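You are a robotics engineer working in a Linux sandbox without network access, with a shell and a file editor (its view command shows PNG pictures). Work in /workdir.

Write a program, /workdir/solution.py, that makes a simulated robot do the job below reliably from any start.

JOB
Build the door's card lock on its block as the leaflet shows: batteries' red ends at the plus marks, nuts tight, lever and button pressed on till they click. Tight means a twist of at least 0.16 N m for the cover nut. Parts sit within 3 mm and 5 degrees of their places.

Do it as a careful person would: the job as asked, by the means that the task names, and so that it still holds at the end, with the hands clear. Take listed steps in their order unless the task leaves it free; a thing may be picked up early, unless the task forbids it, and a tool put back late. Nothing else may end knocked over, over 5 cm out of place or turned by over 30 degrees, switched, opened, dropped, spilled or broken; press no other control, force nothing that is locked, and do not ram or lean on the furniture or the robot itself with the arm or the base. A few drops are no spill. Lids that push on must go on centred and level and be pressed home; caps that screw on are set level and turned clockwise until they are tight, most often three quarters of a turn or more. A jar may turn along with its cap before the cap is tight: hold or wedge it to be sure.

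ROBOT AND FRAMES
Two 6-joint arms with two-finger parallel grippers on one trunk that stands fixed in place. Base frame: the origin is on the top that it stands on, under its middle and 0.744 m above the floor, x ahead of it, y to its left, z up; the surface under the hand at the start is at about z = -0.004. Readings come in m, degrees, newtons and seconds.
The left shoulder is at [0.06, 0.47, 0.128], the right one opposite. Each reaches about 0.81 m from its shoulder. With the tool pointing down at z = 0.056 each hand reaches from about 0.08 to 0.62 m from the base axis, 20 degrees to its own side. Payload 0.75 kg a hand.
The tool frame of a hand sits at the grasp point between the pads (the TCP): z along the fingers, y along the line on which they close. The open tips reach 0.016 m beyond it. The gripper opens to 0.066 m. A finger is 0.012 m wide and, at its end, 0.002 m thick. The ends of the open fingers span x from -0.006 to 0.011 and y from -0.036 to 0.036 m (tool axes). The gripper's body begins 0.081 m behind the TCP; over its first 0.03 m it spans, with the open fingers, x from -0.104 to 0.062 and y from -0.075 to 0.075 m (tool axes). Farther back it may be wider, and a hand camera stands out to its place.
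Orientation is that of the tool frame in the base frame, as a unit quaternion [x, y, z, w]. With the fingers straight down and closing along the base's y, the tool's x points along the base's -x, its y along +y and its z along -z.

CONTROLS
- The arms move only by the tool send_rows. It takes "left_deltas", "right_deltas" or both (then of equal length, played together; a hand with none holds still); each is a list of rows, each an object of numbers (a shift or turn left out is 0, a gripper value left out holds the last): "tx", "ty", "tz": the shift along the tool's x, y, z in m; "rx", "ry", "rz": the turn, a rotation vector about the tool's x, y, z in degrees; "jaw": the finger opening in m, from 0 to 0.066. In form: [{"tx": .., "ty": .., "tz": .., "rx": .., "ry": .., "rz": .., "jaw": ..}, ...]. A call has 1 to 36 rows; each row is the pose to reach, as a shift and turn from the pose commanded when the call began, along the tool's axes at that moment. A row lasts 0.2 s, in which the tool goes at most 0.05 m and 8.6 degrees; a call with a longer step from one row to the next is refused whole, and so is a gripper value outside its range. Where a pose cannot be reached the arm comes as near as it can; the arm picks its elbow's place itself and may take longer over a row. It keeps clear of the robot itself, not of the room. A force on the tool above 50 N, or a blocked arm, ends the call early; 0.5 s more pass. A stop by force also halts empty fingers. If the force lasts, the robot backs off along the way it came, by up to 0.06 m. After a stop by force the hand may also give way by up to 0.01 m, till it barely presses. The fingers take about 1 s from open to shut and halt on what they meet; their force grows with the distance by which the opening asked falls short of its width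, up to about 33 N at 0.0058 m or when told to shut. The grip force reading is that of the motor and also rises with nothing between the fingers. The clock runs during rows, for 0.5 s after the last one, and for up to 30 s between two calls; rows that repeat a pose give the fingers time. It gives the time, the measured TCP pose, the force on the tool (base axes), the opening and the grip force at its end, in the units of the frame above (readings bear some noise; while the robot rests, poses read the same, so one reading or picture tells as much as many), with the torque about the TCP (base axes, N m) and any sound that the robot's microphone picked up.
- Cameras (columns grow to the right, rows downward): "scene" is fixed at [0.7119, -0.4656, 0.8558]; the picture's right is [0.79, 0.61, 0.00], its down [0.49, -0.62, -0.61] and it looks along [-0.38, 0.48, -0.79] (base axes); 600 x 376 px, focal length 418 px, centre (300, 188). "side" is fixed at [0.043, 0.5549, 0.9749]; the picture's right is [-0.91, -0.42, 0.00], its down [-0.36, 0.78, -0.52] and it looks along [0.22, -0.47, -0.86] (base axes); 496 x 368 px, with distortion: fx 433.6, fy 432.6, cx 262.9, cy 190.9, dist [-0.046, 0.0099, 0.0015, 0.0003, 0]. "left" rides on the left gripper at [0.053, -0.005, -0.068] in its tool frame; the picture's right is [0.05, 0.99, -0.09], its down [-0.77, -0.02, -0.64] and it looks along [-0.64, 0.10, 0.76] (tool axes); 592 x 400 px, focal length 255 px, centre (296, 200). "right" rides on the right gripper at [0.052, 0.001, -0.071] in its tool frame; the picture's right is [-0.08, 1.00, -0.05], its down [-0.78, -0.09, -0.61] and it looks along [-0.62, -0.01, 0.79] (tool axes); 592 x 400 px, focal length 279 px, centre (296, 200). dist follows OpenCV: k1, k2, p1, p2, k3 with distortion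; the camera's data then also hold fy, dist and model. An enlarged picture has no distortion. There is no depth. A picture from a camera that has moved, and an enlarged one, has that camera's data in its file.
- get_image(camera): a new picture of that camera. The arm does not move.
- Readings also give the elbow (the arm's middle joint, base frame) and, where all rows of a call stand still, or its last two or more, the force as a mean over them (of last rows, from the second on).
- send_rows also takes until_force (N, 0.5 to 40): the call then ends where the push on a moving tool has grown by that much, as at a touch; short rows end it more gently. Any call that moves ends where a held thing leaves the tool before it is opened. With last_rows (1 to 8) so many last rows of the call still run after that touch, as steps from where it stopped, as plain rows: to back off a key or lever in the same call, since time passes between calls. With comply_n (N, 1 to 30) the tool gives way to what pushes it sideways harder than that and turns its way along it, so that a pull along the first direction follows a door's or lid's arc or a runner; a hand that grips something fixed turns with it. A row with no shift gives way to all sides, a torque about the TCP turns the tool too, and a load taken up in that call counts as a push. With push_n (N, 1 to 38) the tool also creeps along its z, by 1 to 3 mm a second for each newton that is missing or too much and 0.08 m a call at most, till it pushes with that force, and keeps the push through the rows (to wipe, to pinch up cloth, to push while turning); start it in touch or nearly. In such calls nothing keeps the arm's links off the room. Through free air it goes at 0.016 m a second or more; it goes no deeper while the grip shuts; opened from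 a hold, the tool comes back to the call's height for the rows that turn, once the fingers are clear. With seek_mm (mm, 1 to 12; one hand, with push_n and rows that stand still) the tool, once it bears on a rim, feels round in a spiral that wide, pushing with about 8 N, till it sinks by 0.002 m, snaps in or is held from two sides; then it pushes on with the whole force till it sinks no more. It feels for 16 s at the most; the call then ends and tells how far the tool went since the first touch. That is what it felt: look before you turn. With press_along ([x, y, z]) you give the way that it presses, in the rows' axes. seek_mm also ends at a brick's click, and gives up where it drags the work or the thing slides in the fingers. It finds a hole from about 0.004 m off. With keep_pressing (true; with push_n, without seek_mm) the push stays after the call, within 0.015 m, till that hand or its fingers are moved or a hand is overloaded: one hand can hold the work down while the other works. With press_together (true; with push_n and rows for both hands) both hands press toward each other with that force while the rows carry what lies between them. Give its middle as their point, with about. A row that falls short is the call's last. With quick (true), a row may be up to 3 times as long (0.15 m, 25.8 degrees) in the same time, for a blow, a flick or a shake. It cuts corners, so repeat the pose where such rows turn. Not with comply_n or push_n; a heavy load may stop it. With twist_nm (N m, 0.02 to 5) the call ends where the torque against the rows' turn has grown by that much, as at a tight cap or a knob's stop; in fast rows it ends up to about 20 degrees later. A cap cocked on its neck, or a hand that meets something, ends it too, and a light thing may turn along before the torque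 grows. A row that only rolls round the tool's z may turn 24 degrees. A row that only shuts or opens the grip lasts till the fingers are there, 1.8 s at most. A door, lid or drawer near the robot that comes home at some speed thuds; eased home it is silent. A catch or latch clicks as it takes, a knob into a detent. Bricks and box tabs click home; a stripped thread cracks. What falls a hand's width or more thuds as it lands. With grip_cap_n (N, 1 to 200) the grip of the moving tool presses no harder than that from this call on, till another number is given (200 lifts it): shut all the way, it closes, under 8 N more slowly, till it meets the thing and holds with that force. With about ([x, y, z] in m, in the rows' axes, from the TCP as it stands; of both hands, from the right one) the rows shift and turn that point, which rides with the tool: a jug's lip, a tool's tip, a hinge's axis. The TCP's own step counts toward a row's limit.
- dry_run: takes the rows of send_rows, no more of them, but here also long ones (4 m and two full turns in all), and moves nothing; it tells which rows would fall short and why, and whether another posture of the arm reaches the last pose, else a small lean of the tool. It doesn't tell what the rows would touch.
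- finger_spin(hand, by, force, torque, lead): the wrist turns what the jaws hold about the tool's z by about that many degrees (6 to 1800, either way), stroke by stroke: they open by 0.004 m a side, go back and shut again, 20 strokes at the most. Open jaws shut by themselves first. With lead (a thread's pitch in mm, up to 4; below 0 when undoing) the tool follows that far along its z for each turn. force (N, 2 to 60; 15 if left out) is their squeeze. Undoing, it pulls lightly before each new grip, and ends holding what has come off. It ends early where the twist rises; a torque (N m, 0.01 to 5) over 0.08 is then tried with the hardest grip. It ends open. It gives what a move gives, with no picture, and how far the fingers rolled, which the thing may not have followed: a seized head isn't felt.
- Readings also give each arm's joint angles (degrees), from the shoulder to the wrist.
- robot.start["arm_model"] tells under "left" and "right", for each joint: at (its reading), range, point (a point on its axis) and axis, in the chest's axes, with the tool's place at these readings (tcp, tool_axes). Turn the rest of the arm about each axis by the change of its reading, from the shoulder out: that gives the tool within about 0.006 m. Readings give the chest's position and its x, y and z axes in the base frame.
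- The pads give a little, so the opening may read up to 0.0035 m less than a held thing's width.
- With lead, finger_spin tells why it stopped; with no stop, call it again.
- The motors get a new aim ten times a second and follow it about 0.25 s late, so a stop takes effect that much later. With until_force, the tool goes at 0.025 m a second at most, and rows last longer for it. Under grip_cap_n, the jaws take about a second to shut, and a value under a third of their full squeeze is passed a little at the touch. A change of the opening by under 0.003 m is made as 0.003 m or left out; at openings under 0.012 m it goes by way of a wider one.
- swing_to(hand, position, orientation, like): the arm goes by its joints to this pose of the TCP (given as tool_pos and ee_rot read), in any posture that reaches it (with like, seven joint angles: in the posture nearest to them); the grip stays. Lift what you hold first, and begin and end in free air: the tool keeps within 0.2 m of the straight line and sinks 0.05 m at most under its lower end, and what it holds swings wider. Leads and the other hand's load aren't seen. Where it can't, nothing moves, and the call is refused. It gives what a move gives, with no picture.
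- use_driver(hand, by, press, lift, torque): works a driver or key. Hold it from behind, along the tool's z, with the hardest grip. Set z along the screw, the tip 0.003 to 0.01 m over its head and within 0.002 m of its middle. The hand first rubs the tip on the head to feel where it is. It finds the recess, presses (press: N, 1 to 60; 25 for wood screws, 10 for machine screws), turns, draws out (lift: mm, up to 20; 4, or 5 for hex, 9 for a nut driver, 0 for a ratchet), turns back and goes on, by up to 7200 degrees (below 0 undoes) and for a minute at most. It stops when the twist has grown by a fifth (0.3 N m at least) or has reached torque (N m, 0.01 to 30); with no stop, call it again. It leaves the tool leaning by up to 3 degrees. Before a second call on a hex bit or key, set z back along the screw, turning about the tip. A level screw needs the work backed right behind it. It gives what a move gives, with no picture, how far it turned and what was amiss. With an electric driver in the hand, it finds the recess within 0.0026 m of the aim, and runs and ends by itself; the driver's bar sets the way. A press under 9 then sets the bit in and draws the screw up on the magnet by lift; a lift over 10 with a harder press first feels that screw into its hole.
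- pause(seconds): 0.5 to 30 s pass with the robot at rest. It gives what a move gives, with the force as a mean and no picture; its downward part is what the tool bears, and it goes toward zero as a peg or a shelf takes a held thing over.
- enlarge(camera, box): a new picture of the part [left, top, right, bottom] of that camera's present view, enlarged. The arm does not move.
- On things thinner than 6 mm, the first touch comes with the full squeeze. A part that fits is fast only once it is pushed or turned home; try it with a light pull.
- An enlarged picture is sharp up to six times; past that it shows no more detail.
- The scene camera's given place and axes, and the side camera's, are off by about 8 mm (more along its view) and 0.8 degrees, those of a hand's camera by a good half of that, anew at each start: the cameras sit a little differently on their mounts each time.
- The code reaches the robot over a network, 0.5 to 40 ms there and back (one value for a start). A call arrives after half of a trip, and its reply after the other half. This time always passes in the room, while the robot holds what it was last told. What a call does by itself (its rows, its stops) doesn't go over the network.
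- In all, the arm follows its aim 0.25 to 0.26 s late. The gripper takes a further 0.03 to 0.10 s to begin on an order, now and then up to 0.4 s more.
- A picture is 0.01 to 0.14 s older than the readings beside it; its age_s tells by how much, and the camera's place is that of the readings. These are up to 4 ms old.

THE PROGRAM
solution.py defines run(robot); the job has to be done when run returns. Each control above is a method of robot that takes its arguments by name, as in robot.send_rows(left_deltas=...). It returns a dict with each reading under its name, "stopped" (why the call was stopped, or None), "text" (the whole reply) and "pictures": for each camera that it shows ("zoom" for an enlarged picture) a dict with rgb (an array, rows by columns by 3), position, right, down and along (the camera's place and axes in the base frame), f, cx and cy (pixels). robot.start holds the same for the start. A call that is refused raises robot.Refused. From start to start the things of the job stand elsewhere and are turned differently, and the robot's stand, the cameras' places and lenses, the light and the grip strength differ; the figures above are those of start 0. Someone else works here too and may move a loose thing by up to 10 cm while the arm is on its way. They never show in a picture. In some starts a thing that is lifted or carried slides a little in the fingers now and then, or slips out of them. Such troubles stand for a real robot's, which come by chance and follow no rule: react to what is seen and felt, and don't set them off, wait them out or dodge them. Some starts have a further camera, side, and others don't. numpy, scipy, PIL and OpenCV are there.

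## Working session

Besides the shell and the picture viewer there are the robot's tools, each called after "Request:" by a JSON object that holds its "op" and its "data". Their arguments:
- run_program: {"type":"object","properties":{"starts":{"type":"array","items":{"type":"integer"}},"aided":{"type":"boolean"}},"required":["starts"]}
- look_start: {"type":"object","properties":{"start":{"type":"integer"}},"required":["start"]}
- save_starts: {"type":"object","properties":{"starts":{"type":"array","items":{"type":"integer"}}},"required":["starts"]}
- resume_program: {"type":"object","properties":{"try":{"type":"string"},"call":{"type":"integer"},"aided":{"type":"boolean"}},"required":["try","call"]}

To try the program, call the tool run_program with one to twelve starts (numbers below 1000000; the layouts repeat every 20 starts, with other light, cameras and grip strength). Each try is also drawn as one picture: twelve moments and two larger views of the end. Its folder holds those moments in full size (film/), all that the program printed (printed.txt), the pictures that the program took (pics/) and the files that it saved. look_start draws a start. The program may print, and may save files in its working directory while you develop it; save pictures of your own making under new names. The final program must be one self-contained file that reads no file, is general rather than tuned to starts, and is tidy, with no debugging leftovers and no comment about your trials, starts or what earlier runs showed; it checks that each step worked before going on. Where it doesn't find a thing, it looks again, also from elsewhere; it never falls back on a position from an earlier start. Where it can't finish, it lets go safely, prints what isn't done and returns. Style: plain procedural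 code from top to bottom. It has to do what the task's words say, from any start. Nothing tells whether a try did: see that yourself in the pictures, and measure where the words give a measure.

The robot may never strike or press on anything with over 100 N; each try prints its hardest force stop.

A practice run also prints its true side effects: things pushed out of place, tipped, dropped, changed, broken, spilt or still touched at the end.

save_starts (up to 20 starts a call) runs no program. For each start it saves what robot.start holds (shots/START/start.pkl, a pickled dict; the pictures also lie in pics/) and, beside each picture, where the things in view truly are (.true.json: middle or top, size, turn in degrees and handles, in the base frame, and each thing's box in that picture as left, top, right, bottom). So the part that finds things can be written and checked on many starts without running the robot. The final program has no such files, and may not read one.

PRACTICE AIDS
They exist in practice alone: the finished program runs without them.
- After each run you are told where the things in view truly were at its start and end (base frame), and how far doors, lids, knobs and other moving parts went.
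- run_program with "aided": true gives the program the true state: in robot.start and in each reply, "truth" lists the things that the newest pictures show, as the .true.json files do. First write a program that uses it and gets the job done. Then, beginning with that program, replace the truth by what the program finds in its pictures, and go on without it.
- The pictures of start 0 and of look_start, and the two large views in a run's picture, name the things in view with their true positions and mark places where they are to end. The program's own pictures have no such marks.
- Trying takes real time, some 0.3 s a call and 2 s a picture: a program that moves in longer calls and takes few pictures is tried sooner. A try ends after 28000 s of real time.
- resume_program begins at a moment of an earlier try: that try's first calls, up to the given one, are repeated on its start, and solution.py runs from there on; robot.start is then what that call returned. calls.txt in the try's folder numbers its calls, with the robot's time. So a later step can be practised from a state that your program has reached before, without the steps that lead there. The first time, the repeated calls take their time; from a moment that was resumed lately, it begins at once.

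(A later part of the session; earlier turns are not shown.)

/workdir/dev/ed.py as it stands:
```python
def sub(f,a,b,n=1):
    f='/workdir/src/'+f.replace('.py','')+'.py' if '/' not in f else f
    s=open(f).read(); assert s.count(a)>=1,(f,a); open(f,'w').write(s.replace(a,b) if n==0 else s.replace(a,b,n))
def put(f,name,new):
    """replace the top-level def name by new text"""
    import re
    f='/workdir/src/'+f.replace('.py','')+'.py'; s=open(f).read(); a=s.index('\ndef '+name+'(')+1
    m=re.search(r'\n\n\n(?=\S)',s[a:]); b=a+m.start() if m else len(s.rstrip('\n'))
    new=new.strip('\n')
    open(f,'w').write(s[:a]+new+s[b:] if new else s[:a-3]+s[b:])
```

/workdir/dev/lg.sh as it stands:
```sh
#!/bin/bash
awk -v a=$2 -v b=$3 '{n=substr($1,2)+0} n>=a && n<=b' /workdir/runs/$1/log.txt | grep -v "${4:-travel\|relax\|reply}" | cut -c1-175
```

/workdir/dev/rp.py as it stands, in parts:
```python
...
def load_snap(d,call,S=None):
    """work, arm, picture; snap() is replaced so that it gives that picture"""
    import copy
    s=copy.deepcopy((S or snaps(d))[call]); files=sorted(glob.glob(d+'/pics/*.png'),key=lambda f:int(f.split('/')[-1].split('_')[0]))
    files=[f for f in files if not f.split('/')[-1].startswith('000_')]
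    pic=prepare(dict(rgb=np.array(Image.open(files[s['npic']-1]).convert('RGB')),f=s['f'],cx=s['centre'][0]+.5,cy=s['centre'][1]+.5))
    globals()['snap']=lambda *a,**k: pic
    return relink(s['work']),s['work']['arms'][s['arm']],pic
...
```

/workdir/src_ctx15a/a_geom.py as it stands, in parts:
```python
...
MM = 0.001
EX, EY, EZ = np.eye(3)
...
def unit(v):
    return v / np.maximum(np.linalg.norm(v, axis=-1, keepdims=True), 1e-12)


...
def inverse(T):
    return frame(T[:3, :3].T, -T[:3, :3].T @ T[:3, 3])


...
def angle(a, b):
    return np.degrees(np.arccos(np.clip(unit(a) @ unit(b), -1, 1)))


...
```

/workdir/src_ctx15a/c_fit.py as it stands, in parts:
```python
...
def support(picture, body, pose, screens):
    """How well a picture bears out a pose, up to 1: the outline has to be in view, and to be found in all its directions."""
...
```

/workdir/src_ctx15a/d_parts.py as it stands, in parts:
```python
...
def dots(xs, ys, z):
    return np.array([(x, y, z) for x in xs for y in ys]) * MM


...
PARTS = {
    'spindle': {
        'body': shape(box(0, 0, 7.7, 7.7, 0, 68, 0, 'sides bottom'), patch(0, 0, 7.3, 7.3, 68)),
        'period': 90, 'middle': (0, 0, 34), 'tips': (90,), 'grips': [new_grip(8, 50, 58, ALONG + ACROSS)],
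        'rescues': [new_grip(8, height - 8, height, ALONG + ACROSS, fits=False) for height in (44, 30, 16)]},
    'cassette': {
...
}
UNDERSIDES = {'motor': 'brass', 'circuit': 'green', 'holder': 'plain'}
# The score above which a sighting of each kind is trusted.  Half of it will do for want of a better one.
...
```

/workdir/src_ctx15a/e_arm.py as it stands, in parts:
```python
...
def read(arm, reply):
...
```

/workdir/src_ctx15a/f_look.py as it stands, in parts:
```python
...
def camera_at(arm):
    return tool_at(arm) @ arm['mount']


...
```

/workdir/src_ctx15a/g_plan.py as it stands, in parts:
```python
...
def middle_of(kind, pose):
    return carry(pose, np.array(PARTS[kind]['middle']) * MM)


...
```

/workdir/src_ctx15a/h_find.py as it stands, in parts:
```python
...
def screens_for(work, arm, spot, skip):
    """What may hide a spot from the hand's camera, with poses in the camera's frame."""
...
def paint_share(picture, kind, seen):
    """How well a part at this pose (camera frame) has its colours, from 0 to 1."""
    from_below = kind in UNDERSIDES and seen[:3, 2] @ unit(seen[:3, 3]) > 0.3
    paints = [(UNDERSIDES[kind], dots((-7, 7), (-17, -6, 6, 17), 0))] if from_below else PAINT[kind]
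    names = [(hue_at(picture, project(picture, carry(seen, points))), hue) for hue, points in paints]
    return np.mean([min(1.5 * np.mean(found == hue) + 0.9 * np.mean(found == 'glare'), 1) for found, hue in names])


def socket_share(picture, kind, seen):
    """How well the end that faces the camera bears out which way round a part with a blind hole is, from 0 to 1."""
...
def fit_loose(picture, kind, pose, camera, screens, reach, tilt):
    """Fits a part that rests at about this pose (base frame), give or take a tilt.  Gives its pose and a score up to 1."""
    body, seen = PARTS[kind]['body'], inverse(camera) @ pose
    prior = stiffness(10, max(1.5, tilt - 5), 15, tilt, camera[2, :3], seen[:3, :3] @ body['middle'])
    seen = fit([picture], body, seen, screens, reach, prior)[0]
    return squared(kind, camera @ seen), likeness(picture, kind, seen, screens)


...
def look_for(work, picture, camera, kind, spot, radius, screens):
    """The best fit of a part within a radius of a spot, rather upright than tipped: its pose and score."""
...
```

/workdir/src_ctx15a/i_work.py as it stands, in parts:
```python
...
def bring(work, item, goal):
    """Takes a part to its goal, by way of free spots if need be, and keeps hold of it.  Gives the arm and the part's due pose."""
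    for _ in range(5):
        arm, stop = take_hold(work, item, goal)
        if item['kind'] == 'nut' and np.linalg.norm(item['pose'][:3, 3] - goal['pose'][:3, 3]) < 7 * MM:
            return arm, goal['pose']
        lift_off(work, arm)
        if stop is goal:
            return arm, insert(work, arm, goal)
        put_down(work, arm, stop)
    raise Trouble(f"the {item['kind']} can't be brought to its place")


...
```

View /workdir/v/a.png

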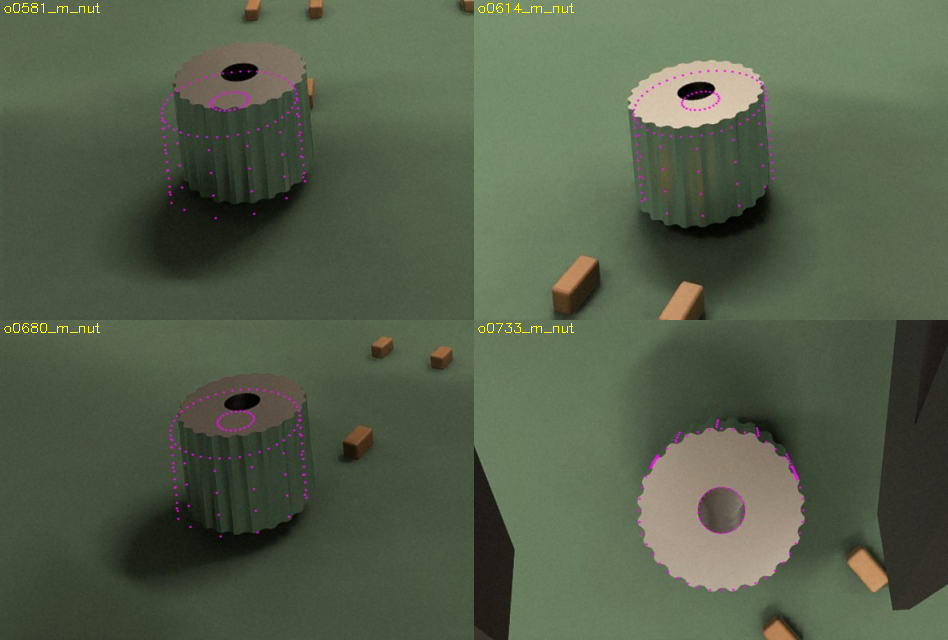

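```bash
cd /workdir && cp src_ctx14b/i_work.py src_ctx14b/j_start.py src/ && cat dev/rp.py && cat > /tmp/t.py <<'EOF'
exec(open('/workdir/dev/rp.py').read())
for call in (581,614,647,680,713):
    work,arm,pic=load_snap('runs/059_start198',call)
    item=[i for i in work['items'] if i['kind']=='nut' and i['pose'][1,3]<0][0]
    camera=camera_at(arm); spot=middle_of('nut',item['pose']); screens=screens_for(work,arm,spot,[item])
    for pose,score in (fit_loose(pic,'nut',item['pose'],camera,screens,2.5*MM,3), look_for(work,pic,camera,'nut',spot,20*MM,screens)):
        seen=inverse(camera)@pose
        print(call,'score %.2f support %.2f paint %.2f socket %.2f facing %.2f'%(score,support(pic,PARTS['nut']['body'],seen,screens),paint_share(pic,'nut',seen),socket_share(pic,'nut',seen),seen[:3,2]@unit(seen[:3,3])),(middle_of('nut',pose)-spot)*1000,angle(pose[:3,2],EZ))
EOF
python3 /tmp/t.py; dev/lg.sh 059_start196 530 600 'glide|jaw' | cut -c1-170; dev/lg.sh 059_start200 515 575 | cut -c1-230
```

```text
exec(open('/workdir/dev/base.py').read())
from PIL import Image
def snaps(d):
    out={}
    with open(d+'/snaps.pkl','rb') as f:
        while True:
            try: s=pickle.load(f); out[s['call']]=s
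            except EOFError: return out
class Stub:
    def __init__(s,arm): s.arm=arm; s.n=0
    def dry_run(s,**k):
        rows=list(k.values())[0]; r=rows[-1]; s.n+=1
        T=shift(-s.arm['shoulder']*(1,1,0))@forward(s.arm,s.arm['command'])@frame(Rotation.from_rotvec([r['rx'],r['ry'],r['rz']],degrees=True).as_matrix(),(r['tx'],r['ty'],r['tz']))
        a=np.array([[21,55,-56,145],[-8,45,-67,162],[156,-30,-99,46],[-176,-59,-95,66],[2,34,-13,153.]]); a[[0,1,4],1]-=(66-s.arm['opening']*1000)*np.array([.3,.4,.5]); W=carry(T,np.vstack([a[:,:3],a[:,:3]*(1,-1,1)])/1000)*1000
        return {'text':'row %d (x)'%len(rows) if (np.hypot(W[:,0],W[:,1])+.318*W[:,2]-np.tile(a[:,3],2)).min()<5 else 'ok'}
def set_jaw(arm,o,*a): arm['opening']=arm['jaw']=min(o,OPEN); arm['robot'].j=getattr(arm['robot'],'j',0)+1
def relink(work):
    work.setdefault('failed holds',[]); work.setdefault('fallen',None)
    for i in work['items']: i.setdefault('lost at',[])
    for a in work['arms'].values(): a['robot']=Stub(a); a['barred']={}
    for i in work['items']:
        if i['step']: i['step']=next(s for s in STEPS if s['kind']==i['kind'] and np.allclose(s['seat'][:2,3],i['step']['seat'][:2,3],atol=0.003))
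    return work
def load_snap(d,call,S=None):
    """work, arm, picture; snap() is replaced so that it gives that picture"""
    import copy
    s=copy.deepcopy((S or snaps(d))[call]); files=sorted(glob.glob(d+'/pics/*.png'),key=lambda f:int(f.split('/')[-1].split('_')[0]))
    files=[f for f in files if not f.split('/')[-1].startswith('000_')]
    pic=prepare(dict(rgb=np.array(Image.open(files[s['npic']-1]).convert('RGB')),f=s['f'],cx=s['centre'][0]+.5,cy=s['centre'][1]+.5))
    globals()['snap']=lambda *a,**k: pic
    return relink(s['work']),s['work']['arms'][s['arm']],pic
def mmdeg(g): return np.r_[g[:3]*1000,np.degrees(g[3:])]
def collect(dirs,kind,tags='mhc'):
    """[pictures, pose (camera frame, after the program's own fit), screens, info]"""
    out=[]
    for d in dirs:
        S=snaps(d); calls=sorted(S)
        for f in sorted(glob.glob(d+f'/o*_[{tags}]_{kind}.jpg')):
            n=f.split('/')[-1]; call,tag=int(n[1:5]),n[6]
            if call not in S or call==calls[-1]: continue
            work,arm,pic=load_snap(d,call,S); eye=inverse(camera_at(arm))
            if tag=='h':
                try: measure_held(arm,pic)
                except Trouble: continue
                out.append([[pic],inverse(arm['mount'])@arm['held']['pose'],[finger_screen(arm)],dict(name=d[-7:]+n,arm=arm,tag=tag)])
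            else:
                c=[i for i in work['items'] if i['kind']==kind and i['pose'] is not None]
                if not c: continue
                item=min(c,key=lambda i:np.linalg.norm(i['pose'][:3,3]-tool_at(arm)[:3,3]))
                if measure(work,arm,item): out.append([[pic],eye@item['pose'],screens_for(work,arm,item['pose'][:3,3],[item]),dict(name=d[-7:]+n,arm=arm,tag=tag,work=work)])
    return out
def survey_views(d,n=0):
    """work (as after that survey), list of (arm, picture, record)"""
    f=sorted(glob.glob(d+'/views_*.pkl'),key=lambda f:int(f.split('_')[-1][:-4]))[n]; call=int(f.split('_')[-1][:-4])
    st=min(glob.glob(d+'/state_*.pkl'),key=lambda f:abs(int(f.split('_')[-2])-call)); work=relink(pickle.load(open(st,'rb'))); out=[]
    for v in pickle.load(open(f,'rb')):
        arm=dict(work['arms'][v['arm']],q=v['q'],trim=np.eye(4),opening=OPEN)
        out.append((arm,prepare(dict(rgb=cv2.imread(d+'/'+v['file'])[...,::-1],f=v['f'],cx=v['centre'][0]+.5,cy=v['centre'][1]+.5)),v))
    return work,out
581 score 0.05 support 0.13 paint 0.00 socket 0.00 facing 0.44 [1.35 1.99 0.12] 177.51977933445585
581 score 0.21 support 0.52 paint 0.00 socket 1.00 facing 0.45 [1.25 2.33 3.54] 179.6744600943258
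614 score 0.21 support 0.52 paint 0.00 socket 1.00 facing 0.44 [-0.57  1.84  2.53] 179.90567815161694
614 score 0.19 support 0.48 paint 0.85 socket 0.00 facing -0.54 [-0.12  1.26  5.01] 0.8037008442891546
647 score 0.07 support 0.17 paint 0.00 socket 0.00 facing 0.46 [ 0.77  1.92 -0.31] 179.58377867623918
647 score 0.20 support 0.50 paint 1.00 socket 0.00 facing -0.53 [1.18 2.79 5.74] 0.5782423753178518
680 score 0.08 support 0.19 paint 0.00 socket 0.00 facing 0.48 [ 1.09  0.98 -0.76] 178.54812441319848
680 score 0.20 support 0.50 paint 0.00 socket 1.00 facing 0.43 [1.11 0.99 2.74] 179.68712799710082
713 score 0.06 support 0.16 paint 0.00 socket 0.00 facing 0.50 [ 0.84  0.79 -0.91] 179.46340653190236
713 score 0.20 support 0.24 paint 0.75 socket 1.00 facing -0.43 [1.13 0.82 3.33] 9.61097789495056
[530 662s]   glide err [ 1.32 -0.52  2.64  0.07 -0.55  0.33] F [-7.4 -1.3  2.1] z 15.4
[531 663s]   glide err [-2.48 -0.5  -1.61  0.15  0.6   0.2 ] F [ 4.4 -0.3  5. ] z 11.1
[532 665s]   glide err [ 0.29  0.26 -1.39 -0.22 -0.02 -0.11] F [-11.8  -2.7   1.1] z 11.4
[533 666s]   jaw 0.0 -> 13.0 tips -55.4 F [-14.7  -3.4   0.6]
[534 668s]   feel  err [-0.48  0.06 -0.02 -0.22  0.2   0.26] F [16.2  3.5 -3.5] z 23.4
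[535 670s]    reply send_rows {} stopped in row 5 (right hand): the held thing left the tool; the commanded pose is now the measured one stopped in row 5 (right hand): th
[535 670s] TROUBLE the battery slipped out of the fingers ['do_step', 'bring', 'lift_off', 'glide', 'follow', 'drive']
[536 671s]   jaw 0.0 -> 0.0 tips -13.6 F [ 2.  -0.2  0.6]
[537 672s]   jaw 0.0 -> 0.0 tips -13.6 F [2.  0.  0.7]
[538 675s]   feel  err [ 0.79  1.5  -9.23 -0.05  0.63  0.24] F [ 2.1  1.2 -4.9] z 88.0
[538 675s] STEP 9 battery cpu 96
[539 679s]   travel right err [ 1.36  2.24 -0.83  0.45  0.41 -0.11] q [ 27.  33.  37.  -1. 108.  18.] took 4
[541 679s] FOUND 1 views cpu 1 battery 0.62 [ 553 -248    0] t0
[542 691s]   jaw 30.0 -> 30.1 tips 178.2 F [-2.2 -0.6 -3.3]
[553 691s] plan battery NONE [ 0.55 -0.25 -0.01] tilt 0 cpu 10.2
[555 698s]   travel right err [-2.22 -1.85 -3.39 -0.63  0.3   0.21] q [ 17.  38.  59.  17.  77. -77.] took 7
[556 698s]  measure battery True share 0.77 moved [-1.68 -1.52  0.25 -0.23 -0.3  -0.04] tilt 0.0 rest -1.4
[557 708s]   jaw 30.0 -> 30.1 tips 28.8 F [0.5 0.3 3.4]
[561 708s] plan battery right w 14.0 tilt -24 ('via', array([ 0.13, -0.  , -0.01])) q [14. 56. 42. 25. 89. 45.] cpu 10.4
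[562 712s]   jaw 20.5 -> 21.1 tips 28.9 F [1.7 1.3 2.8]
[564 722s]   travel right err [-1.89  1.06 -1.88  0.03  0.26 -0.14] q [14. 52. 41. 25. 94. 47.] took 14
[565 722s]  measure battery True share 0.70 moved [ 0.33  1.3   0.31 -0.   -0.01 -0.42] tilt 0.0 rest -1.1
[566 724s]   glide err [-1.09 -0.49 -0.81  0.17  0.46  0.29] F [-10.   -2.5   0.9] z 29.1
[567 724s]  measure battery True share 0.67 moved [-0.15 -0.1  -0.17 -0.   -0.    0.12] tilt 0.0 rest -1.3
[568 726s]   glide err [-1.12 -1.38 -1.03 -0.3   0.48 -0.13] F [-10.7  -3.4   2. ] z 11.3
[569 728s]   glide err [-0.36 -1.26 -2.47 -0.09  0.42 -0.23] F [-3.5 -1.9  5.7] z 9.8
[570 730s]   glide err [ 2.68  1.35  7.07  0.29 -1.17 -0.17] F [ 5.7  2.5 -4.5] z 19.3
[571 732s]   glide err [-1.1   0.21 -1.17 -0.03  0.13  0.44] F [-12.3  -1.8   1.1] z 11.1
[572 733s]   jaw 0.0 -> 13.0 tips -57.0 F [-8.5 -1.8  0.4]
[573 736s]   feel  err [ 1.9   0.17  0.26  0.23 -0.51 -0.04] F [ 2.9  0.8 -5.8] z 22.6
[574 737s]   glide err [ 2.11 -0.79  0.85  0.06 -0.75  0.24] F [ 1.7  1.  -5.8] z 58.9
[575 737s]  held share 0.71/0.73 open 13.0 moved [0.07 0.2  0.12 0.   0.07 0.07]
[575 737s] TROUBLE there is no clear way for the hand ['do_step', 'bring', 'put_down', 'travel']
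[576 740s]   jaw 0.0 -> 12.7 tips -7.1 F [ 8.2  1.6 -3.8]
[577 742s]   feel  err [ 0.61 -1.18  0.8  -0.12  0.04 -0.35] F [ 2.2  0.9 -5.3] z 105.8
[578 744s]   feel  err [ 0.34 -0.33  0.07 -0.04 -0.13 -0.25] F [-15.1  -3.8  -3.4] z 130.6
[579 744s]  held share 0.78/0.80 open 12.7 moved [-0.01 -0.08  0.06 -0.01  0.06 -0.  ]
[580 753s]   travel right err [-0.52  0.88  1.11  0.35  0.03  0.15] q [ 75.  13. 111.   2.  28. 163.] took 8
[581 753s]  held share 0.63/0.79 open 12.7 moved [-0.67 -0.25  0.68  0.01 -2.63 -0.15]
[582 755s]   glide err [ 0.68  0.19  0.24  0.09 -0.11  0.12] F [0.9 2.  4. ] z 28.9
[583 756s]   feel  err [0.12 0.12 2.38 0.24 0.   0.13] F [-0.3  0.2  5.2] z 23.6
[584 758s]   relax moved [ 0.   -0.22  0.11 -0.17  0.12  0.05] F [-0.4  0.2 -1.4]
[585 759s]   jaw 19.0 -> 18.6 tips -43.6 F [ 0.5  1.7 -2. ]
[586 761s]   feel  err [-0.21  0.13  1.06  0.2  -0.33 -0.17] F [ 0.6  1.1 -5.6] z 38.6
[587 762s]   glide err [-0.36 -0.39  0.57  0.12 -0.26 -0.01] F [-1.1  1.7 -4.9] z 40.1
[589 765s]   feel  err [-0.82 -0.29  2.2  -0.02 -0.06 -0.04] F [-0.5 -4.4 10.6] z 22.9
[590 766s]   jaw 22.0 -> 21.7 tips -43.9 F [-0.4 -0.5  7.1]
[591 768s]   feel  err [ 0.67 -0.14  0.3  -0.27 -0.15 -0.19] F [ 0.6  0.3 -5.6] z 39.9
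[593 770s]   glide err [-0.06 -0.42 -0.21 -0.23  0.02  0.08] F [ 1.3  0.8 -5.8] z 71.1
[593 770s] STEP 9 battery cpu 124
[593 770s] plan battery right w 14.0 tilt 0 direct q [ 75.  33.  80.   3.  64. -16.] cpu 0.4
[594 778s]   travel right err [ 0.2  -0.68  0.8   0.05 -0.14  0.03] q [ 75.  29.  77.   2.  71. -16.] took 8
[595 778s]  measure battery True share 0.78 moved [ 1.13  0.28  0.19  0.01 -0.    0.22] tilt 0.0 rest 0.2
[596 781s]   glide err [ 0.31 -0.94 -0.79 -0.27  0.25  0.21] F [ 0.5 -1.1  2. ] z 43.1
[597 781s]  measure battery True share 0.75 moved [ 0.03 -0.68  0.16 -0.    0.    0.1 ] tilt 0.0 rest 0.3
[598 783s]   glide err [ 0.65  0.23 -0.26 -0.    0.07 -0.36] F [0.5 1.1 3.3] z 25.3
[599 784s]   jaw 0.0 -> 12.7 tips -42.9 F [1.3 2.  4.8]
[600 786s]   feel  err [-0.18  0.49 -0.66 -0.34 -0.1  -0.23] F [ 0.8  0.8 -5.5] z 36.1
[515 922s]   glide err [ 0.22 -0.83  0.1   0.1  -0.18  0.21] F [-7.7 -7.2 -2.2] z 104.9
[516 923s]   nut share 0.50 [135.99   0.01  33.04]
[517 924s]   jaw 0.0 -> 18.2 tips 37.8 F [-1.5  0.1 -0.7]
[519 936s]   stroke end q6 160 nut in tool [ 3.83  0.07 20.75] open 18.2 F [ 7.1  5.2 -3. ] [0.02 0.05]
[520 937s]   jaw 38.0 -> 38.2 tips 37.1 F [ 7.4  6.6 -0.8]
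[523 942s]   glide err [ 1.21 -1.47  0.87 -0.12  0.02  0.52] F [-7.  -8.9 -2. ] z 105.3
[524 944s]   glide err [ 0.12 -0.18 -1.12 -0.26  0.02  0.53] F [0.9 0.7 2.1] z 103.3
[525 945s]   nut share 0.68 [135.9    0.25  32.59]
[526 946s]   jaw 0.0 -> 18.5 tips 35.4 F [-1.6 -1.7 -1. ]
[528 958s]   stroke end q6 161 nut in tool [ 3.    0.31 18.66] open 18.5 F [-8.  -9.2 -0.2] [ 0.03 -0.  ]
[529 959s]   jaw 38.0 -> 37.5 tips 33.6 F [-6.8 -8.9 -1.7]
[532 964s]   glide err [-2.27 -1.68 -1.92 -0.55  0.14 -0.06] F [ 4.3  4.5 -1.6] z 101.6
[533 966s]   glide err [ 1.04  0.97  0.51  0.1  -0.04  0.01] F [-8.4 -8.4 -2.2] z 104.0
[534 967s]   glide err [ 1.24  0.67 -0.59  0.09  0.1  -0.  ] F [ 9.1 10.2  0.2] z 102.9
[535 969s]   glide err [ 0.07 -0.04 -0.48  0.04 -0.25  0.13] F [10.  10.   1.5] z 103.0
[536 969s]   nut share 0.65 [136.     0.07  31.72]
[537 971s]   jaw 0.0 -> 19.0 tips 35.1 F [ 1.3  0.8 -0.1]
[540 984s]   stroke end q6 161 nut in tool [ 4.05  1.29 18.98] open 18.7 F [-3.4 -4.2 -8.8] [ 0.02  0.02 -0.02]
[541 985s]   jaw 38.0 -> 37.7 tips 34.0 F [ 0.5  0.4 -2.9]
[543 988s]   nut share 0.15 [136.     0.07  31.08]
[543 988s] TROUBLE the nut is not on its stud ['do_step', 'tighten', 'reach_back']
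[544 990s]   jaw 37.7 -> 37.7 tips 34.0 F [ 5.8  6.1 -2.2]
[545 992s]   feel  err [-1.28 -0.57 -1.97 -0.22  0.2   0.18] F [-5.5 -7.1 -3.3] z 144.9
[545 992s] STEP 11 nut cpu 100
[545 992s] plan nut right w 20.0 tilt 0 direct q [ 46.  35.  62.   2.  82. 147.] cpu 0.1
[546 993s]   jaw 33.0 -> 32.8 tips 79.2 F [-7.7 -8.6 -3.4]
[549 1005s]  measure nut True share 0.70 moved [-5.34 -0.11  0.12 -0.35 -0.31  0.  ] tilt 0.5 rest 77.1
[550 1008s]   glide err [-0.71  1.54  0.69  0.12  0.01  0.16] F [10.5 10.3  0.7] z 124.6
[551 1008s]  measure nut True share 0.72 moved [-0.42  0.21  0.03  0.2   0.37 -0.  ] tilt 0.2 rest 77.2
[552 1010s]   glide err [-1.46 -0.74 -0.99 -0.09 -0.21 -0.22] F [ 0.6 -0.4  2.9] z 101.0
[553 1012s]   glide err [-1.2  -0.65 -0.94  0.24  0.29 -0.3 ] F [-8.1 -8.1 -1.5] z 101.1
[554 1013s]   glide err [ 0.9  -0.12  0.01 -0.18  0.14 -0.05] F [-7.8 -7.3 -1.4] z 102.0
[555 1015s]   jaw 0.0 -> 18.2 tips 34.8 F [-5.8 -6.8  1.1]
[556 1016s]   jaw 0.0 -> 18.2 tips 34.8 F [-5.6 -5.4  0.7]
[558 1018s]   stroke end q6 161 nut in tool [ 3.02 -0.03 19.73] open 18.2 F [1.6 2.5 1.9] [0.03]
[559 1019s]   jaw 38.0 -> 38.2 tips 34.8 F [ 2.5  2.2 -0.1]
[562 1024s]   glide err [-0.24  1.77  1.1   0.33 -0.13  0.57] F [10.1  9.5  0.2] z 104.0
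[563 1025s]   glide err [ 0.4  -1.03  1.06 -0.17  0.06 -0.1 ] F [ 4.7  5.1 -1.5] z 103.9
[564 1027s]   glide err [ 0.8  -1.02  0.75 -0.02 -0.22 -0.19] F [ 9.2  8.6 -0.3] z 103.6
[565 1028s]   glide err [-0.52  0.75 -1.14 -0.17  0.06 -0.2 ] F [-7.5 -8.2 -1.4] z 101.7
[566 1029s]   nut share 0.35 [135.51  -5.55  31.08]
[567 1030s]   jaw 0.0 -> 18.0 tips 33.8 F [7.5 7.3 0.9]
[571 1044s]   stroke end q6 161 nut in tool [ 2.04 -0.19 18.52] open 18.0 F [-3.6 -4.4 -0.2] [0.05 0.01 0.03 0.02]
[572 1046s]   jaw 38.0 -> 38.0 tips 32.9 F [-5.4 -5.1 -1. ]
[575 1051s]   glide err [ 0.68 -0.79 -0.41 -0.3  -0.23  0.2 ] F [9.3 9.8 0.5] z 101.9
```

```bash
cd /workdir && cat > /tmp/e.py <<'EOF'
exec(open('/workdir/dev/ed.py').read())
sub('d_parts','''UNDERSIDES = {'motor': 'brass', 'circuit': 'green', 'holder': 'plain'}''','''SOLE = dots((-7, 7), (-17, -6, 6, 17), 0)
UNDERSIDES = {'motor': ('brass', SOLE), 'circuit': ('green', SOLE), 'holder': ('plain', SOLE), 'nut': ('plain', dots((-4, 4), (-4, 4), 0))}''')
sub('h_find','''[(UNDERSIDES[kind], dots((-7, 7), (-17, -6, 6, 17), 0))] if from_below''','''[UNDERSIDES[kind]] if from_below''')
sub('i_work','''goal['pose'][:3, 3]) < 7 * MM:''','''goal['pose'][:3, 3]) < 11 * MM:''')
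EOF
python3 /tmp/e.py; python3 /tmp/t.py; python3 dev/ds.py 057 | tail -60 | cut -c1-200
```

```text
581 score 0.05 support 0.13 paint 0.75 socket 0.00 facing 0.44 [1.35 1.99 0.12] 177.51977933445585
581 score 0.52 support 0.52 paint 1.00 socket 1.00 facing 0.45 [1.25 2.33 3.54] 179.6744600943258
614 score 0.52 support 0.52 paint 1.00 socket 1.00 facing 0.44 [-0.57  1.84  2.53] 179.90567815161694
614 score 0.51 support 0.51 paint 1.00 socket 1.00 facing 0.44 [-0.58  1.87  2.56] 179.7256922752397
647 score 0.07 support 0.17 paint 1.00 socket 0.00 facing 0.46 [ 0.77  1.92 -0.31] 179.58377867623918
647 score 0.51 support 0.51 paint 1.00 socket 1.00 facing 0.44 [0.87 2.09 3.29] 179.68335150280794
680 score 0.08 support 0.19 paint 1.00 socket 0.00 facing 0.48 [ 1.09  0.98 -0.76] 178.54812441319848
680 score 0.50 support 0.50 paint 1.00 socket 1.00 facing 0.43 [1.11 0.99 2.74] 179.68712799710082
713 score 0.06 support 0.16 paint 0.75 socket 0.00 facing 0.50 [ 0.84  0.79 -0.91] 179.46340653190236
713 score 0.53 support 0.53 paint 1.00 socket 1.00 facing 0.46 [1.09 0.8  2.81] 179.7710848828529
circuit  1012 c694   from [18  2 88] -> [-31  45   8] tilt 4 troubles 4 FAIL
circuit  1013 c700   from [-82   4  80] -> [-124   87  -25] tilt 42 troubles 0 ok
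circuit  1014 c426   from [-244   82   35] -> [-314   59  -35] tilt 0 troubles 0 ok
circuit  1015 c634   from [-345   61  116] -> [-373   54  -36] tilt 0 troubles 0 ok
circuit  1016 c1076  from [ -43 -104   42] -> [ -61 -186  -36] tilt 180 troubles 4 FAIL
circuit  1017 c553   from [-80  35  72] -> [-120  106  -35] tilt 175 troubles 4 FAIL
circuit  1018 c591   from [-153   80   38] -> [-265  145  -47] tilt 180 troubles 3 ok
circuit  1019 c626   from [-275   50   34] -> [-303   47  -36] tilt 0 troubles 1 ok
circuit  1020 c624   from [-182  -29  101] -> [-242  -54  -35] tilt 0 troubles 0 ok
circuit  1021 c631   from [-264  -30   37] -> [-298  -46  -37] tilt 0 troubles 0 ok
cover    1012 c1614  from [  -2 -107   72] -> [   0 -124    3] tilt 15 troubles 0 ok
cover    1014 c652   from [ -18 -124   33] -> [ -23 -155  -23] tilt 0 troubles 0 ok
cover    1015 c971   from [  16 -137   65] -> [  13 -190  -23] tilt 0 troubles 3 ok
cover    1017 c1355  from [ -1 -96  73] -> [  17 -137    4] tilt 15 troubles 0 ok
cover    1020 c875   from [   3 -131   75] -> [   7 -125  -22] tilt 0 troubles 0 ok
holder   1012 c943   from [85  1 82] -> [116  28   8] tilt 4 troubles 0 ok
holder   1013 c873   from [327  60  16] -> [367  46 -36] tilt 0 troubles 0 ok
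holder   1015 c689   from [377 -61  20] -> [ 419 -111  -41] tilt 9 troubles 0 ok
holder   1016 c1534  from [84  0 46] -> [ 79 -11   9] tilt 0 troubles 2 ok
holder   1018 c1266  from [141   9  76] -> [202   8 -16] tilt 36 troubles 0 ok
holder   1020 c678   from [ 209 -115   46] -> [ 233 -128  -26] tilt 23 troubles 0 ok
holder   1021 c680   from [208  27 107] -> [243  48 -35] tilt 0 troubles 0 ok
lever    1013 c1524  from [-122  -40  110] -> [-141 -148  -28] tilt 108 troubles 2 ok
lever    1014 c993   from [-182 -126   37] -> [-227 -198  -34] tilt 23 troubles 0 ok
lever    1015 c1606  from [-71 -28  69] -> [ -80 -128  -26] tilt 180 troubles 0 ok
lever    1016 c2516  from [-168  -71   80] -> [-174 -174  -27] tilt 180 troubles 1 ok
lever    1017 c1711  from [-203 -142   41] -> [-245 -211  -35] tilt 24 troubles 0 ok
lever    1019 c1249  from [-55   1  70] -> [-126  -91  -27] tilt 180 troubles 1 ok
lever    1020 c1273  from [-122 -103   62] -> [-166 -186  -34] tilt 24 troubles 0 ok
lever    1021 c1317  from [-123  -64   85] -> [-200 -121  -33] tilt 16 troubles 1 ok
motor    1012 c566   from [-64  -7  86] -> [-57 -83 -34] tilt 90 troubles 0 ok
motor    1013 c355   from [-81  27  62] -> [-143  104  -34] tilt 87 troubles 4 FAIL
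motor    1014 c337   from [-54  -4  94] -> [-118  -37   12] tilt 4 troubles 0 ok
motor    1015 c344   from [-11  -1  35] -> [-20   4  23] tilt 89 troubles 4 FAIL
motor    1016 c734   from [-35  -1  87] -> [-115   41   10] tilt 180 troubles 4 FAIL
motor    1018 c357   from [-12  -1  45] -> [-31 -12  13] tilt 90 troubles 0 ok
motor    1019 c551   from [-12   0  27] -> [-8  3 12] tilt 0 troubles 0 ok
motor    1020 c447   from [-158  -45   75] -> [-202  -54  -32] tilt 90 troubles 0 ok
motor    1021 c551   from [-13   0  28] -> [-12   4  11] tilt 0 troubles 0 ok
nut      1014 c839   from [ -60 -159  -14] -> [  10 -126  -35] tilt 0 troubles 1 ok
nut      1015 c1167  from [135   0  60] -> [169  -6   8] tilt 0 troubles 1 ok
nut      1015 c1187  from [180 -54  64] -> [169  -6   8] tilt 0 troubles 0 ok
nut      1017 c1549  from [ -10 -166  -14] -> [  -1 -174  -36] tilt 0 troubles 0 ok
nut      1018 c1594  from [155  -8  56] -> [213 -30 -36] tilt 0 troubles 0 ok
nut      1018 c1722  from [-133   -3   59] -> [-201  -10  -35] tilt 87 troubles 1 ok
nut      1019 c1110  from [ 107 -132   -5] -> [ 133 -125  -36] tilt 0 troubles 0 ok
nut      1020 c928   from [141  -3 114] -> [151  -2  40] tilt 0 troubles 0 ok
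nut      1021 c1151  from [ 111 -144  -11] -> [ 164 -115  -37] tilt 0 troubles 0 ok
spindle  1012 c78    from [-114    4   73] -> [-173   96  -41] tilt 90 troubles 4 FAIL
spindle  1014 c76    from [-264   48   63] -> [-265   44  -10] tilt 0 troubles 0 ok
spindle  1015 c81    from [-173   48   28] -> [-206   82  -40] tilt 90 troubles 3 ok
spindle  1018 c80    from [-147   39   70] -> [-179   14  -40] tilt 90 troubles 4 FAIL
spindle  1021 c78    from [-55   0  20] -> [-84 -36   4] tilt 94 troubles 1 ok
wheel    1014 c295   from [-92  26 108] -> [-244  139  -49] tilt 0 troubles 0 ok
wheel    1015 c246   from [-66 -16  67] -> [-84 -42   7] tilt 4 troubles 0 ok
wheel    1016 c456   from [-69   1  68] -> [-266  -59  -31] tilt 35 troubles 4 FAIL
wheel    1017 c474   from [-122   -1   89] -> [-226    5  -39] tilt 0 troubles 0 ok
wheel    1019 c255   from [-100   11  102] -> [-54 114 -40] tilt 90 troubles 4 FAIL
wheel    1020 c349   from [-179   70   56] -> [-246   90  -37] tilt 0 troubles 1 ok
wheel    1021 c508   from [-146  -57   47] -> [-194  -95  -39] tilt 0 troubles 0 ok
```

```bash
cd /workdir; diff -r src src_ctx14b | cut -c1-200; awk 'length>140{print FILENAME": "FNR": "length}' src/*.py; for a in "1013 355 700" "1017 553 900" "1019 255 551" "1012 78 400" "1018 80 357"; do set -- $a; echo "== $1"; dev/lg.sh 057_start$1 $2 $3 'glide|feel|travel|jaw|twist|lock share|PRESS|reply|relax|STEP|held' | cut -c1-170 | awk '/TROUBLE/{n++} n<5' | head -22; done
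```

```text
diff -r src/d_parts.py src_ctx14b/d_parts.py
124,125c124,125
<         'body': shape(box(0, 0, 35.6, 47.7, 0, 4), box(-2, 0, 18, 22, 4, 17, 1), box(13.5, 0, 6.8, 17.8, 4, 10.9),
<                       *bores((18, -18), 5.9, 4), *[patch(x, y, 4.1, 2.1, 4.9) for x in (-14, -8, 10) for y in (-20, -15, 15, 20)]),
---
>         'body': shape(box(0, 0, 35.6, 47.7, 0, 4), box(-2, 0, 18, 22, 4, 17, 1), box(13.5, 0, 6.8, 17.8, 4, 10.9), *bores((18, -18), 5.9, 4),
>                       *[patch(x, y, 4.1, 2.1, 4.9) for x in (-14, -8, 10) for y in (-20, -15, 15, 20)]),
128,129c128
<         'tumbles': rolls([135, 180, -135], [125, -120]),
<         'rescues': [new_grip(48, 0, 3, ALONG, fits=False), new_grip(36, 0, 3, ACROSS, fits=False)]},
---
>         'tumbles': rolls([135, 180, -135], [125, -120]), 'rescues': [new_grip(48, 0, 3, ALONG, fits=False), new_grip(36, 0, 3, ACROSS, fits=False)]},
175,176c174
< SOLE = dots((-7, 7), (-17, -6, 6, 17), 0)
< UNDERSIDES = {'motor': ('brass', SOLE), 'circuit': ('green', SOLE), 'holder': ('plain', SOLE), 'nut': ('plain', dots((-4, 4), (-4, 4), 0))}
---
> UNDERSIDES = {'motor': 'brass', 'circuit': 'green', 'holder': 'plain'}
219c217
<                tilts=range(-32, 33, 8), forces=(2,)) for side in (1, 0, -1)],
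---
>            tilts=range(-32, 33, 8), forces=(2,)) for side in (1, 0, -1)],
222,223c220
<     new_step('lever', SPINDLE_X, 0, COVER_TOP, 39 - SPINDLE_DEPTH, on='spindle',
<              clicks=True, faint=True, droops=(4, 8), forces=(3, 10, 16)),
---
>     new_step('lever', SPINDLE_X, 0, COVER_TOP, 39 - SPINDLE_DEPTH, on='spindle', clicks=True, faint=True, droops=(4, 8), forces=(3, 10, 16)),
diff -r src/h_find.py src_ctx14b/h_find.py
89c89
<     paints = [UNDERSIDES[kind]] if from_below else PAINT[kind]
---
>     paints = [(UNDERSIDES[kind], dots((-7, 7), (-17, -6, 6, 17), 0))] if from_below else PAINT[kind]
diff -r src/i_work.py src_ctx14b/i_work.py
450c450
<         if item['kind'] == 'nut' and np.linalg.norm(item['pose'][:3, 3] - goal['pose'][:3, 3]) < 11 * MM:
---
>         if item['kind'] == 'nut' and np.linalg.norm(item['pose'][:3, 3] - goal['pose'][:3, 3]) < 7 * MM:
== 1013
[355 490s] DROP motor row 8 of 21 at [-81.  27.  62.]
[355 490s] TROUBLE the motor was dropped ['do_step', 'bring', 'insert', 'come_over', 'travel', 'follow']
[356 492s]   jaw 0.0 -> 0.0 tips 69.2 F [-4.4  3.8 -0.4]
[357 493s]   jaw 0.0 -> 0.0 tips 69.2 F [-4.   4.4 -2.1]
[358 496s]   feel  err [-0.87  1.91  0.14  0.35  0.   -0.11] F [-10.4   9.3  -5. ] z 183.6
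[358 496s] STEP 4 motor cpu 64
[360 503s]   travel left err [ 0.45  0.03  1.47 -0.16  0.06 -0.3 ] q [52. 21. 60. -8. 92. 42.] took 8
[363 506s]   travel left err [-1.1   0.15 -0.2   0.27 -0.18  0.18] q [ 48.   8.  80.  -1.  79. -11.] took 3
[366 511s]   travel left err [ 0.77  1.5  -1.97 -0.16  0.41 -0.1 ] q [32. 13. 73. -4. 89. 23.] took 5
[369 519s]   travel left err [-2.   -1.45  0.66 -0.19 -0.01  0.26] q [36.  6. 80.  3. 99. 27.] took 7
[372 521s]   travel left err [ 1.8   0.05  0.36  0.04 -0.12  0.02] q [ 40.  -2.  91.   9. 102.  32.] took 2
[375 537s]   travel left err [-0.47  0.19 -0.45 -0.07 -0.34 -0.47] q [ 70.  -6.  96.  -1.  86. -15.] took 16
[378 541s]   travel left err [ 0.68 -0.32  0.86 -0.02  0.13 -0.12] q [ 14. -17. 105.  -5.  96. -46.] took 4
[381 559s]   travel left err [ 0.46 -0.42  0.53 -0.2  -0.08  0.27] q [ 4.  6. 81. -1. 91. -5.] took 18
[384 570s]   travel left err [ 0.51  1.41 -1.31  0.28 -0.06  0.24] q [ 42.  -4.  99.  18. 106.  35.] took 12
[387 576s]   travel left err [-0.07 -0.92  0.62  0.11  0.08 -0.11] q [ 13. -23. 116.  -0.  87.  -9.] took 6
[388 580s]   travel right err [ 0.91 -2.3   0.44  0.08  0.34 -0.49] q [45.  5. 85.  1. 79. -4.] took 4
[391 583s]   travel right err [ 0.71  0.71  0.34  0.17 -0.05  0.25] q [66. -9. 98.  1. 88. -7.] took 3
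[394 590s]   travel right err [ 0.14  1.87  1.03  0.29 -0.3   0.18] q [32.  8. 79. -5. 86. 34.] took 7
[397 592s]   travel right err [-0.23  0.55 -0.21  0.06 -0.08 -0.06] q [35.  1. 84.  2. 98. 38.] took 2
[400 597s]   travel right err [-0.22 -1.26 -0.33 -0.37  0.14  0.09] q [ 40.  -6.  94.   8. 103.  43.] took 5
[403 601s]   travel right err [ 0.9  -0.03 -0.55 -0.07 -0.26 -0.32] q [ 41.  -8. 101.  17. 107.  46.] took 4
== 1017
[553 904s] DROP circuit row 26 of 45 at [-80.  35.  72.]
[553 904s] TROUBLE the circuit was dropped ['do_step', 'bring', 'insert', 'come_over', 'travel', 'follow']
[554 906s]   jaw 0.0 -> 0.0 tips 78.5 F [-7.5  6.3 -2.1]
[554 906s] STEP 5 circuit cpu 148
[556 909s]   travel left err [-0.24  0.95 -2.81  0.39  0.29 -0.15] q [58. 22. 60. -4. 89. 56.] took 4
[559 912s]   travel left err [ 2.81  0.13  1.06 -0.06 -0.32  0.54] q [ 42.   5.  85.   9.  80. -10.] took 3
[562 921s]   travel left err [-1.5  -0.25  0.09 -0.07  0.14 -0.06] q [33. -0. 86. 10. 96. 33.] took 8
[565 928s]   travel left err [ 0.71  0.34  1.03  0.42 -0.3  -0.03] q [30.  7. 80.  3. 85. 28.] took 7
[568 943s]   travel left err [-0.68 -0.48  0.28  0.16  0.06 -0.43] q [ 63.  -9.  98.   9.  90. -14.] took 15
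[571 950s]   travel left err [ 0.42  0.92  0.36 -0.05 -0.06  0.4 ] q [ 37.  -8.  96.  16. 101.  39.] took 7
[574 952s]   travel left err [ 0.14  0.38 -1.01  0.21  0.01  0.05] q [ 39.  -9. 102.  25. 105.  42.] took 2
[577 956s]   travel left err [ 0.09 -0.55  0.12 -0.24 -0.18  0.02] q [  5. -17. 104.   3. 102. -46.] took 4
[580 959s]   travel left err [ 0.21 -0.33 -0.05 -0.02  0.07 -0.08] q [-1.  2. 85.  8. 92. -2.] took 3
[583 967s]   travel left err [-0.31  0.08 -0.32 -0.23 -0.29 -0.03] q [ 11. -24. 117.   2.  88. -10.] took 9
[584 971s]   travel right err [-1.06  1.63 -0.17  0.08  0.12 -0.03] q [48.  3. 87. -1. 75. -6.] took 4
[587 981s]   travel right err [ 0.9   1.44 -0.73  0.16 -0.19 -0.07] q [ 70. -11. 100.  -1.  84.  -9.] took 10
[590 985s]   travel right err [-0.23 -0.2   0.4  -0.13  0.14  0.51] q [38.  3. 82.  2. 99. 33.] took 4
[593 988s]   travel right err [ 0.83  1.51  1.02  0.19 -0.08  0.34] q [35.  9. 76. -5. 87. 30.] took 2
[596 998s]   travel right err [ 0.07 -0.62 -0.05 -0.05  0.04 -0.45] q [ 43.  -5.  91.   9. 104.  40.] took 10
[599 1000s]   travel right err [ 0.24  0.5  -0.36 -0.18 -0.08 -0.03] q [ 45.  -6.  97.  18. 108.  42.] took 2
[602 1004s]   travel right err [-0.18 -0.27  0.68 -0.21 -0.26  0.06] q [ 11. -22. 107.  -3.  94. -44.] took 4
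[605 1007s]   travel right err [-1.05 -0.76 -2.32  0.28  0.04  0.35] q [ 5.  0. 87. -1. 88. -0.] took 3
== 1019
[255 402s] DROP wheel row 17 of 32 at [-100.   11.  102.]
[255 402s] TROUBLE the wheel was dropped ['do_step', 'bring', 'insert', 'come_over', 'travel', 'follow']
[256 404s]   jaw 0.0 -> 0.0 tips 104.8 F [-7.4  6.7 -3.8]
[256 404s] STEP 3 wheel cpu 53
[258 408s]   travel left err [ 1.33  1.28  2.17 -0.46 -0.27  0.06] q [48. 16. 60. -3. 99. 47.] took 4
[261 411s]   travel left err [-1.62 -1.29 -1.51  0.03  0.27 -0.2 ] q [48. -0. 89.  1. 71. -3.] took 4
[264 415s]   travel left err [ 1.23  0.87 -1.5   0.37 -0.17  0.47] q [39.  0. 82. -1. 95. 39.] took 4
[267 417s]   travel left err [ 0.2  -0.5   1.54 -0.15  0.1  -0.27] q [36.  6. 78. -8. 83. 35.] took 2
[270 420s]   travel left err [-0.92  0.06  0.93  0.39  0.08 -0.12] q [ 45.  -6.  90.   6. 101.  45.] took 3
[273 424s]   travel left err [ 1.42  0.91 -1.45 -0.25 -0.18  0.12] q [ 69. -14. 100.   1.  81.  -7.] took 4
[276 428s]   travel left err [-0.21 -0.53  0.57  0.34  0.11 -0.07] q [  9. -22. 105.  -1.  95. -42.] took 4
[279 434s]   travel left err [ 0.77 -0.59  1.92 -0.24 -0.13 -0.08] q [ 45.  -8.  95.  16. 106.  47.] took 6
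[282 438s]   travel left err [ 1.1   2.32 -1.72 -0.08  0.05  0.22] q [ 4. -2. 87. -1. 85.  4.] took 4
[285 441s]   travel left err [-0.49 -1.   -0.88 -0.32 -0.29  0.02] q [ 13. -24. 117.   0.  84.  -3.] took 3
[286 444s]   travel right err [ 3.13 -2.56  0.86 -0.28 -0.03  0.07] q [ 43.   3.  86.   3.  78. -11.] took 3
[289 449s]   travel right err [ 2.79  2.23 -1.44 -0.4  -0.16 -0.01] q [ 65. -11.  98.   3.  88. -14.] took 5
[292 454s]   travel right err [-1.95 -1.33 -1.75  0.2   0.01 -0.36] q [35.  0. 84.  4. 99. 32.] took 4
[295 456s]   travel right err [ 1.16  2.41  0.69  0.19  0.04 -0.33] q [32.  7. 78. -3. 87. 28.] took 2
[298 459s]   travel right err [-1.13 -1.75  0.32 -0.08 -0.23  0.04] q [ 40.  -7.  92.   9. 104.  38.] took 3
[301 462s]   travel right err [ 0.61  1.13 -0.97 -0.31  0.25  0.07] q [ 41.  -8.  98.  19. 109.  40.] took 4
[304 467s]   travel right err [ 0.43  1.46 -1.31 -0.09 -0.57  0.19] q [  7. -20. 104.  -0.  99. -47.] took 5
[307 472s]   travel right err [-0.69 -1.01  1.49  0.09  0.   -0.11] q [ 1. -0. 85.  2. 91. -3.] took 5
== 1012
[78 169s] DROP spindle row 20 of 35 at [-114.    4.   73.]
[78 169s] TROUBLE the spindle was dropped ['do_step', 'bring', 'insert', 'come_over', 'travel', 'follow']
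[79 170s]   jaw 0.0 -> 0.0 tips 122.5 F [-7.6  9.5 -4. ]
[79 170s] STEP 0 spindle cpu 38
[81 175s]   travel left err [-1.72  1.92 -0.28  0.33  0.47 -0.34] q [ 67.  19.  62.  -5. 100.  59.] took 5
[84 187s]   travel left err [ 1.98 -1.98  0.37 -0.17 -0.1   0.13] q [48.  5. 83. -1. 82. -8.] took 12
[87 200s]   travel left err [ 1.79  1.08 -1.27  0.08 -0.22  0.02] q [ 70. -10.  98.  -2.  90. -12.] took 13
[89 200s] FOUND 3 views cpu 27 spindle 0.34 [447 133   7] t96
[90 210s]   jaw 30.0 -> 29.8 tips 175.9 F [ 3.5 -7.8  3.1]
[92 210s] plan spindle NONE [0.42 0.16 0.01] tilt 96 cpu 2.7
[93 215s]   travel left err [ 0.22 -0.2  -0.16 -0.45 -0.23  0.2 ] q [39. 29. 70.  3. 80.  9.] took 5
[94 215s]  measure spindle True share 0.53 moved [  7.6   -6.04  -7.81 -42.36 -50.02   0.7 ] tilt 31.2 rest -3.5
[94 215s] plan spindle left w 8.0 tilt 24 direct q [42. 42. 57. -1. 87. -7.] cpu 0.1
[95 218s]   jaw 21.0 -> 21.1 tips 46.3 F [-8.3  7.7 -2.5]
[96 220s]   travel left err [-2.1  -1.62  1.89  0.13 -0.09 -0.02] q [43. 41. 50. -1. 96. -7.] took 5
[97 220s]  measure spindle True share 0.51 moved [-0.35  1.24  4.58  5.76  5.16 -0.44] tilt 38.9 rest 0.6
[98 223s]   glide err [-0.12  1.04 -0.24  0.08 -0.05 -0.24] F [-13.   11.4  -3.1] z 85.4
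[99 223s]  measure spindle True share 0.63 moved [-2.61  2.29 -3.89 37.14 42.42 -0.6 ] tilt 94.6 rest -7.9
[99 223s] TROUBLE the spindle has moved ['do_step', 'bring', 'take_hold']
[100 225s]   jaw 21.1 -> 21.1 tips 19.5 F [-13.   11.5  -2.9]
[101 227s] STEP 0 spindle cpu 72
[101 227s] plan spindle NONE [0.43 0.16 0.  ] tilt 95 cpu 3.0
== 1018
[80 171s] DROP spindle row 19 of 42 at [-147.   39.   70.]
[80 171s] TROUBLE the spindle was dropped ['do_step', 'bring', 'insert', 'come_over', 'travel', 'follow']
[81 172s]   jaw 0.0 -> 0.0 tips 118.3 F [ 1.9 -1.4 -2.3]
[81 172s] STEP 0 spindle cpu 33
[83 175s]   travel left err [-0.04 -0.46  0.01 -0.25  0.08 -0.01] q [58. 15. 68. -9. 91. 46.] took 3
[85 175s] FOUND 1 views cpu 11 spindle 0.53 [393 127  36] t20
[85 175s] plan spindle left w 8.0 tilt -16 direct q [ 37.  35.  71.  20.  84. 123.] cpu 0.2
[86 188s]   jaw 21.0 -> 21.4 tips 169.5 F [ 5.9 -9.2  3.8]
[87 194s]   travel left err [-1.21  0.1   2.1  -0.1  -0.31 -0.22] q [ 36.  35.  62.  19.  93. 125.] took 19
[88 194s]  measure spindle False share 0.00 moved [0. 0. 0. 0. 0. 0.] tilt 20.5 rest -1.0
[88 194s] TROUBLE the spindle is not where it was ['do_step', 'bring', 'take_hold']
[89 195s]   jaw 21.4 -> 21.4 tips 49.1 F [-7.8  5.3 -1. ]
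[90 198s]   feel  err [ 1.34 -0.58 -0.02 -0.11 -0.14  0.16] F [-11.6   7.7  -3.6] z 156.3
[90 198s] STEP 0 spindle cpu 45
[91 203s]   travel left err [-0.48  0.98 -1.61  0.6   0.34  0.05] q [ 49.  21.  56.   1. 105.  38.] took 5
[93 203s] FOUND 1 views cpu 9 spindle 0.61 [399 129  31] t35
[94 215s]   jaw 30.0 -> 30.0 tips 184.4 F [ 7.7 -9.2  3.9]
[96 217s]   jaw 30.0 -> 30.0 tips 144.7 F [5.5 2.8 2.9]
[105 217s] plan spindle NONE [0.38 0.13 0.  ] tilt 35 cpu 1.9
[106 222s]   travel left err [ 0.76 -1.38 -0.78 -0.1   0.05 -0.05] q [ 44.  26.  70.  -0.  85. 101.] took 4
[107 222s]  measure spindle False share 0.00 moved [0. 0. 0. 0. 0. 0.] tilt 35.0 rest -2.5
[107 222s] TROUBLE the spindle is not where it was ['do_step', 'bring', 'take_hold']
```

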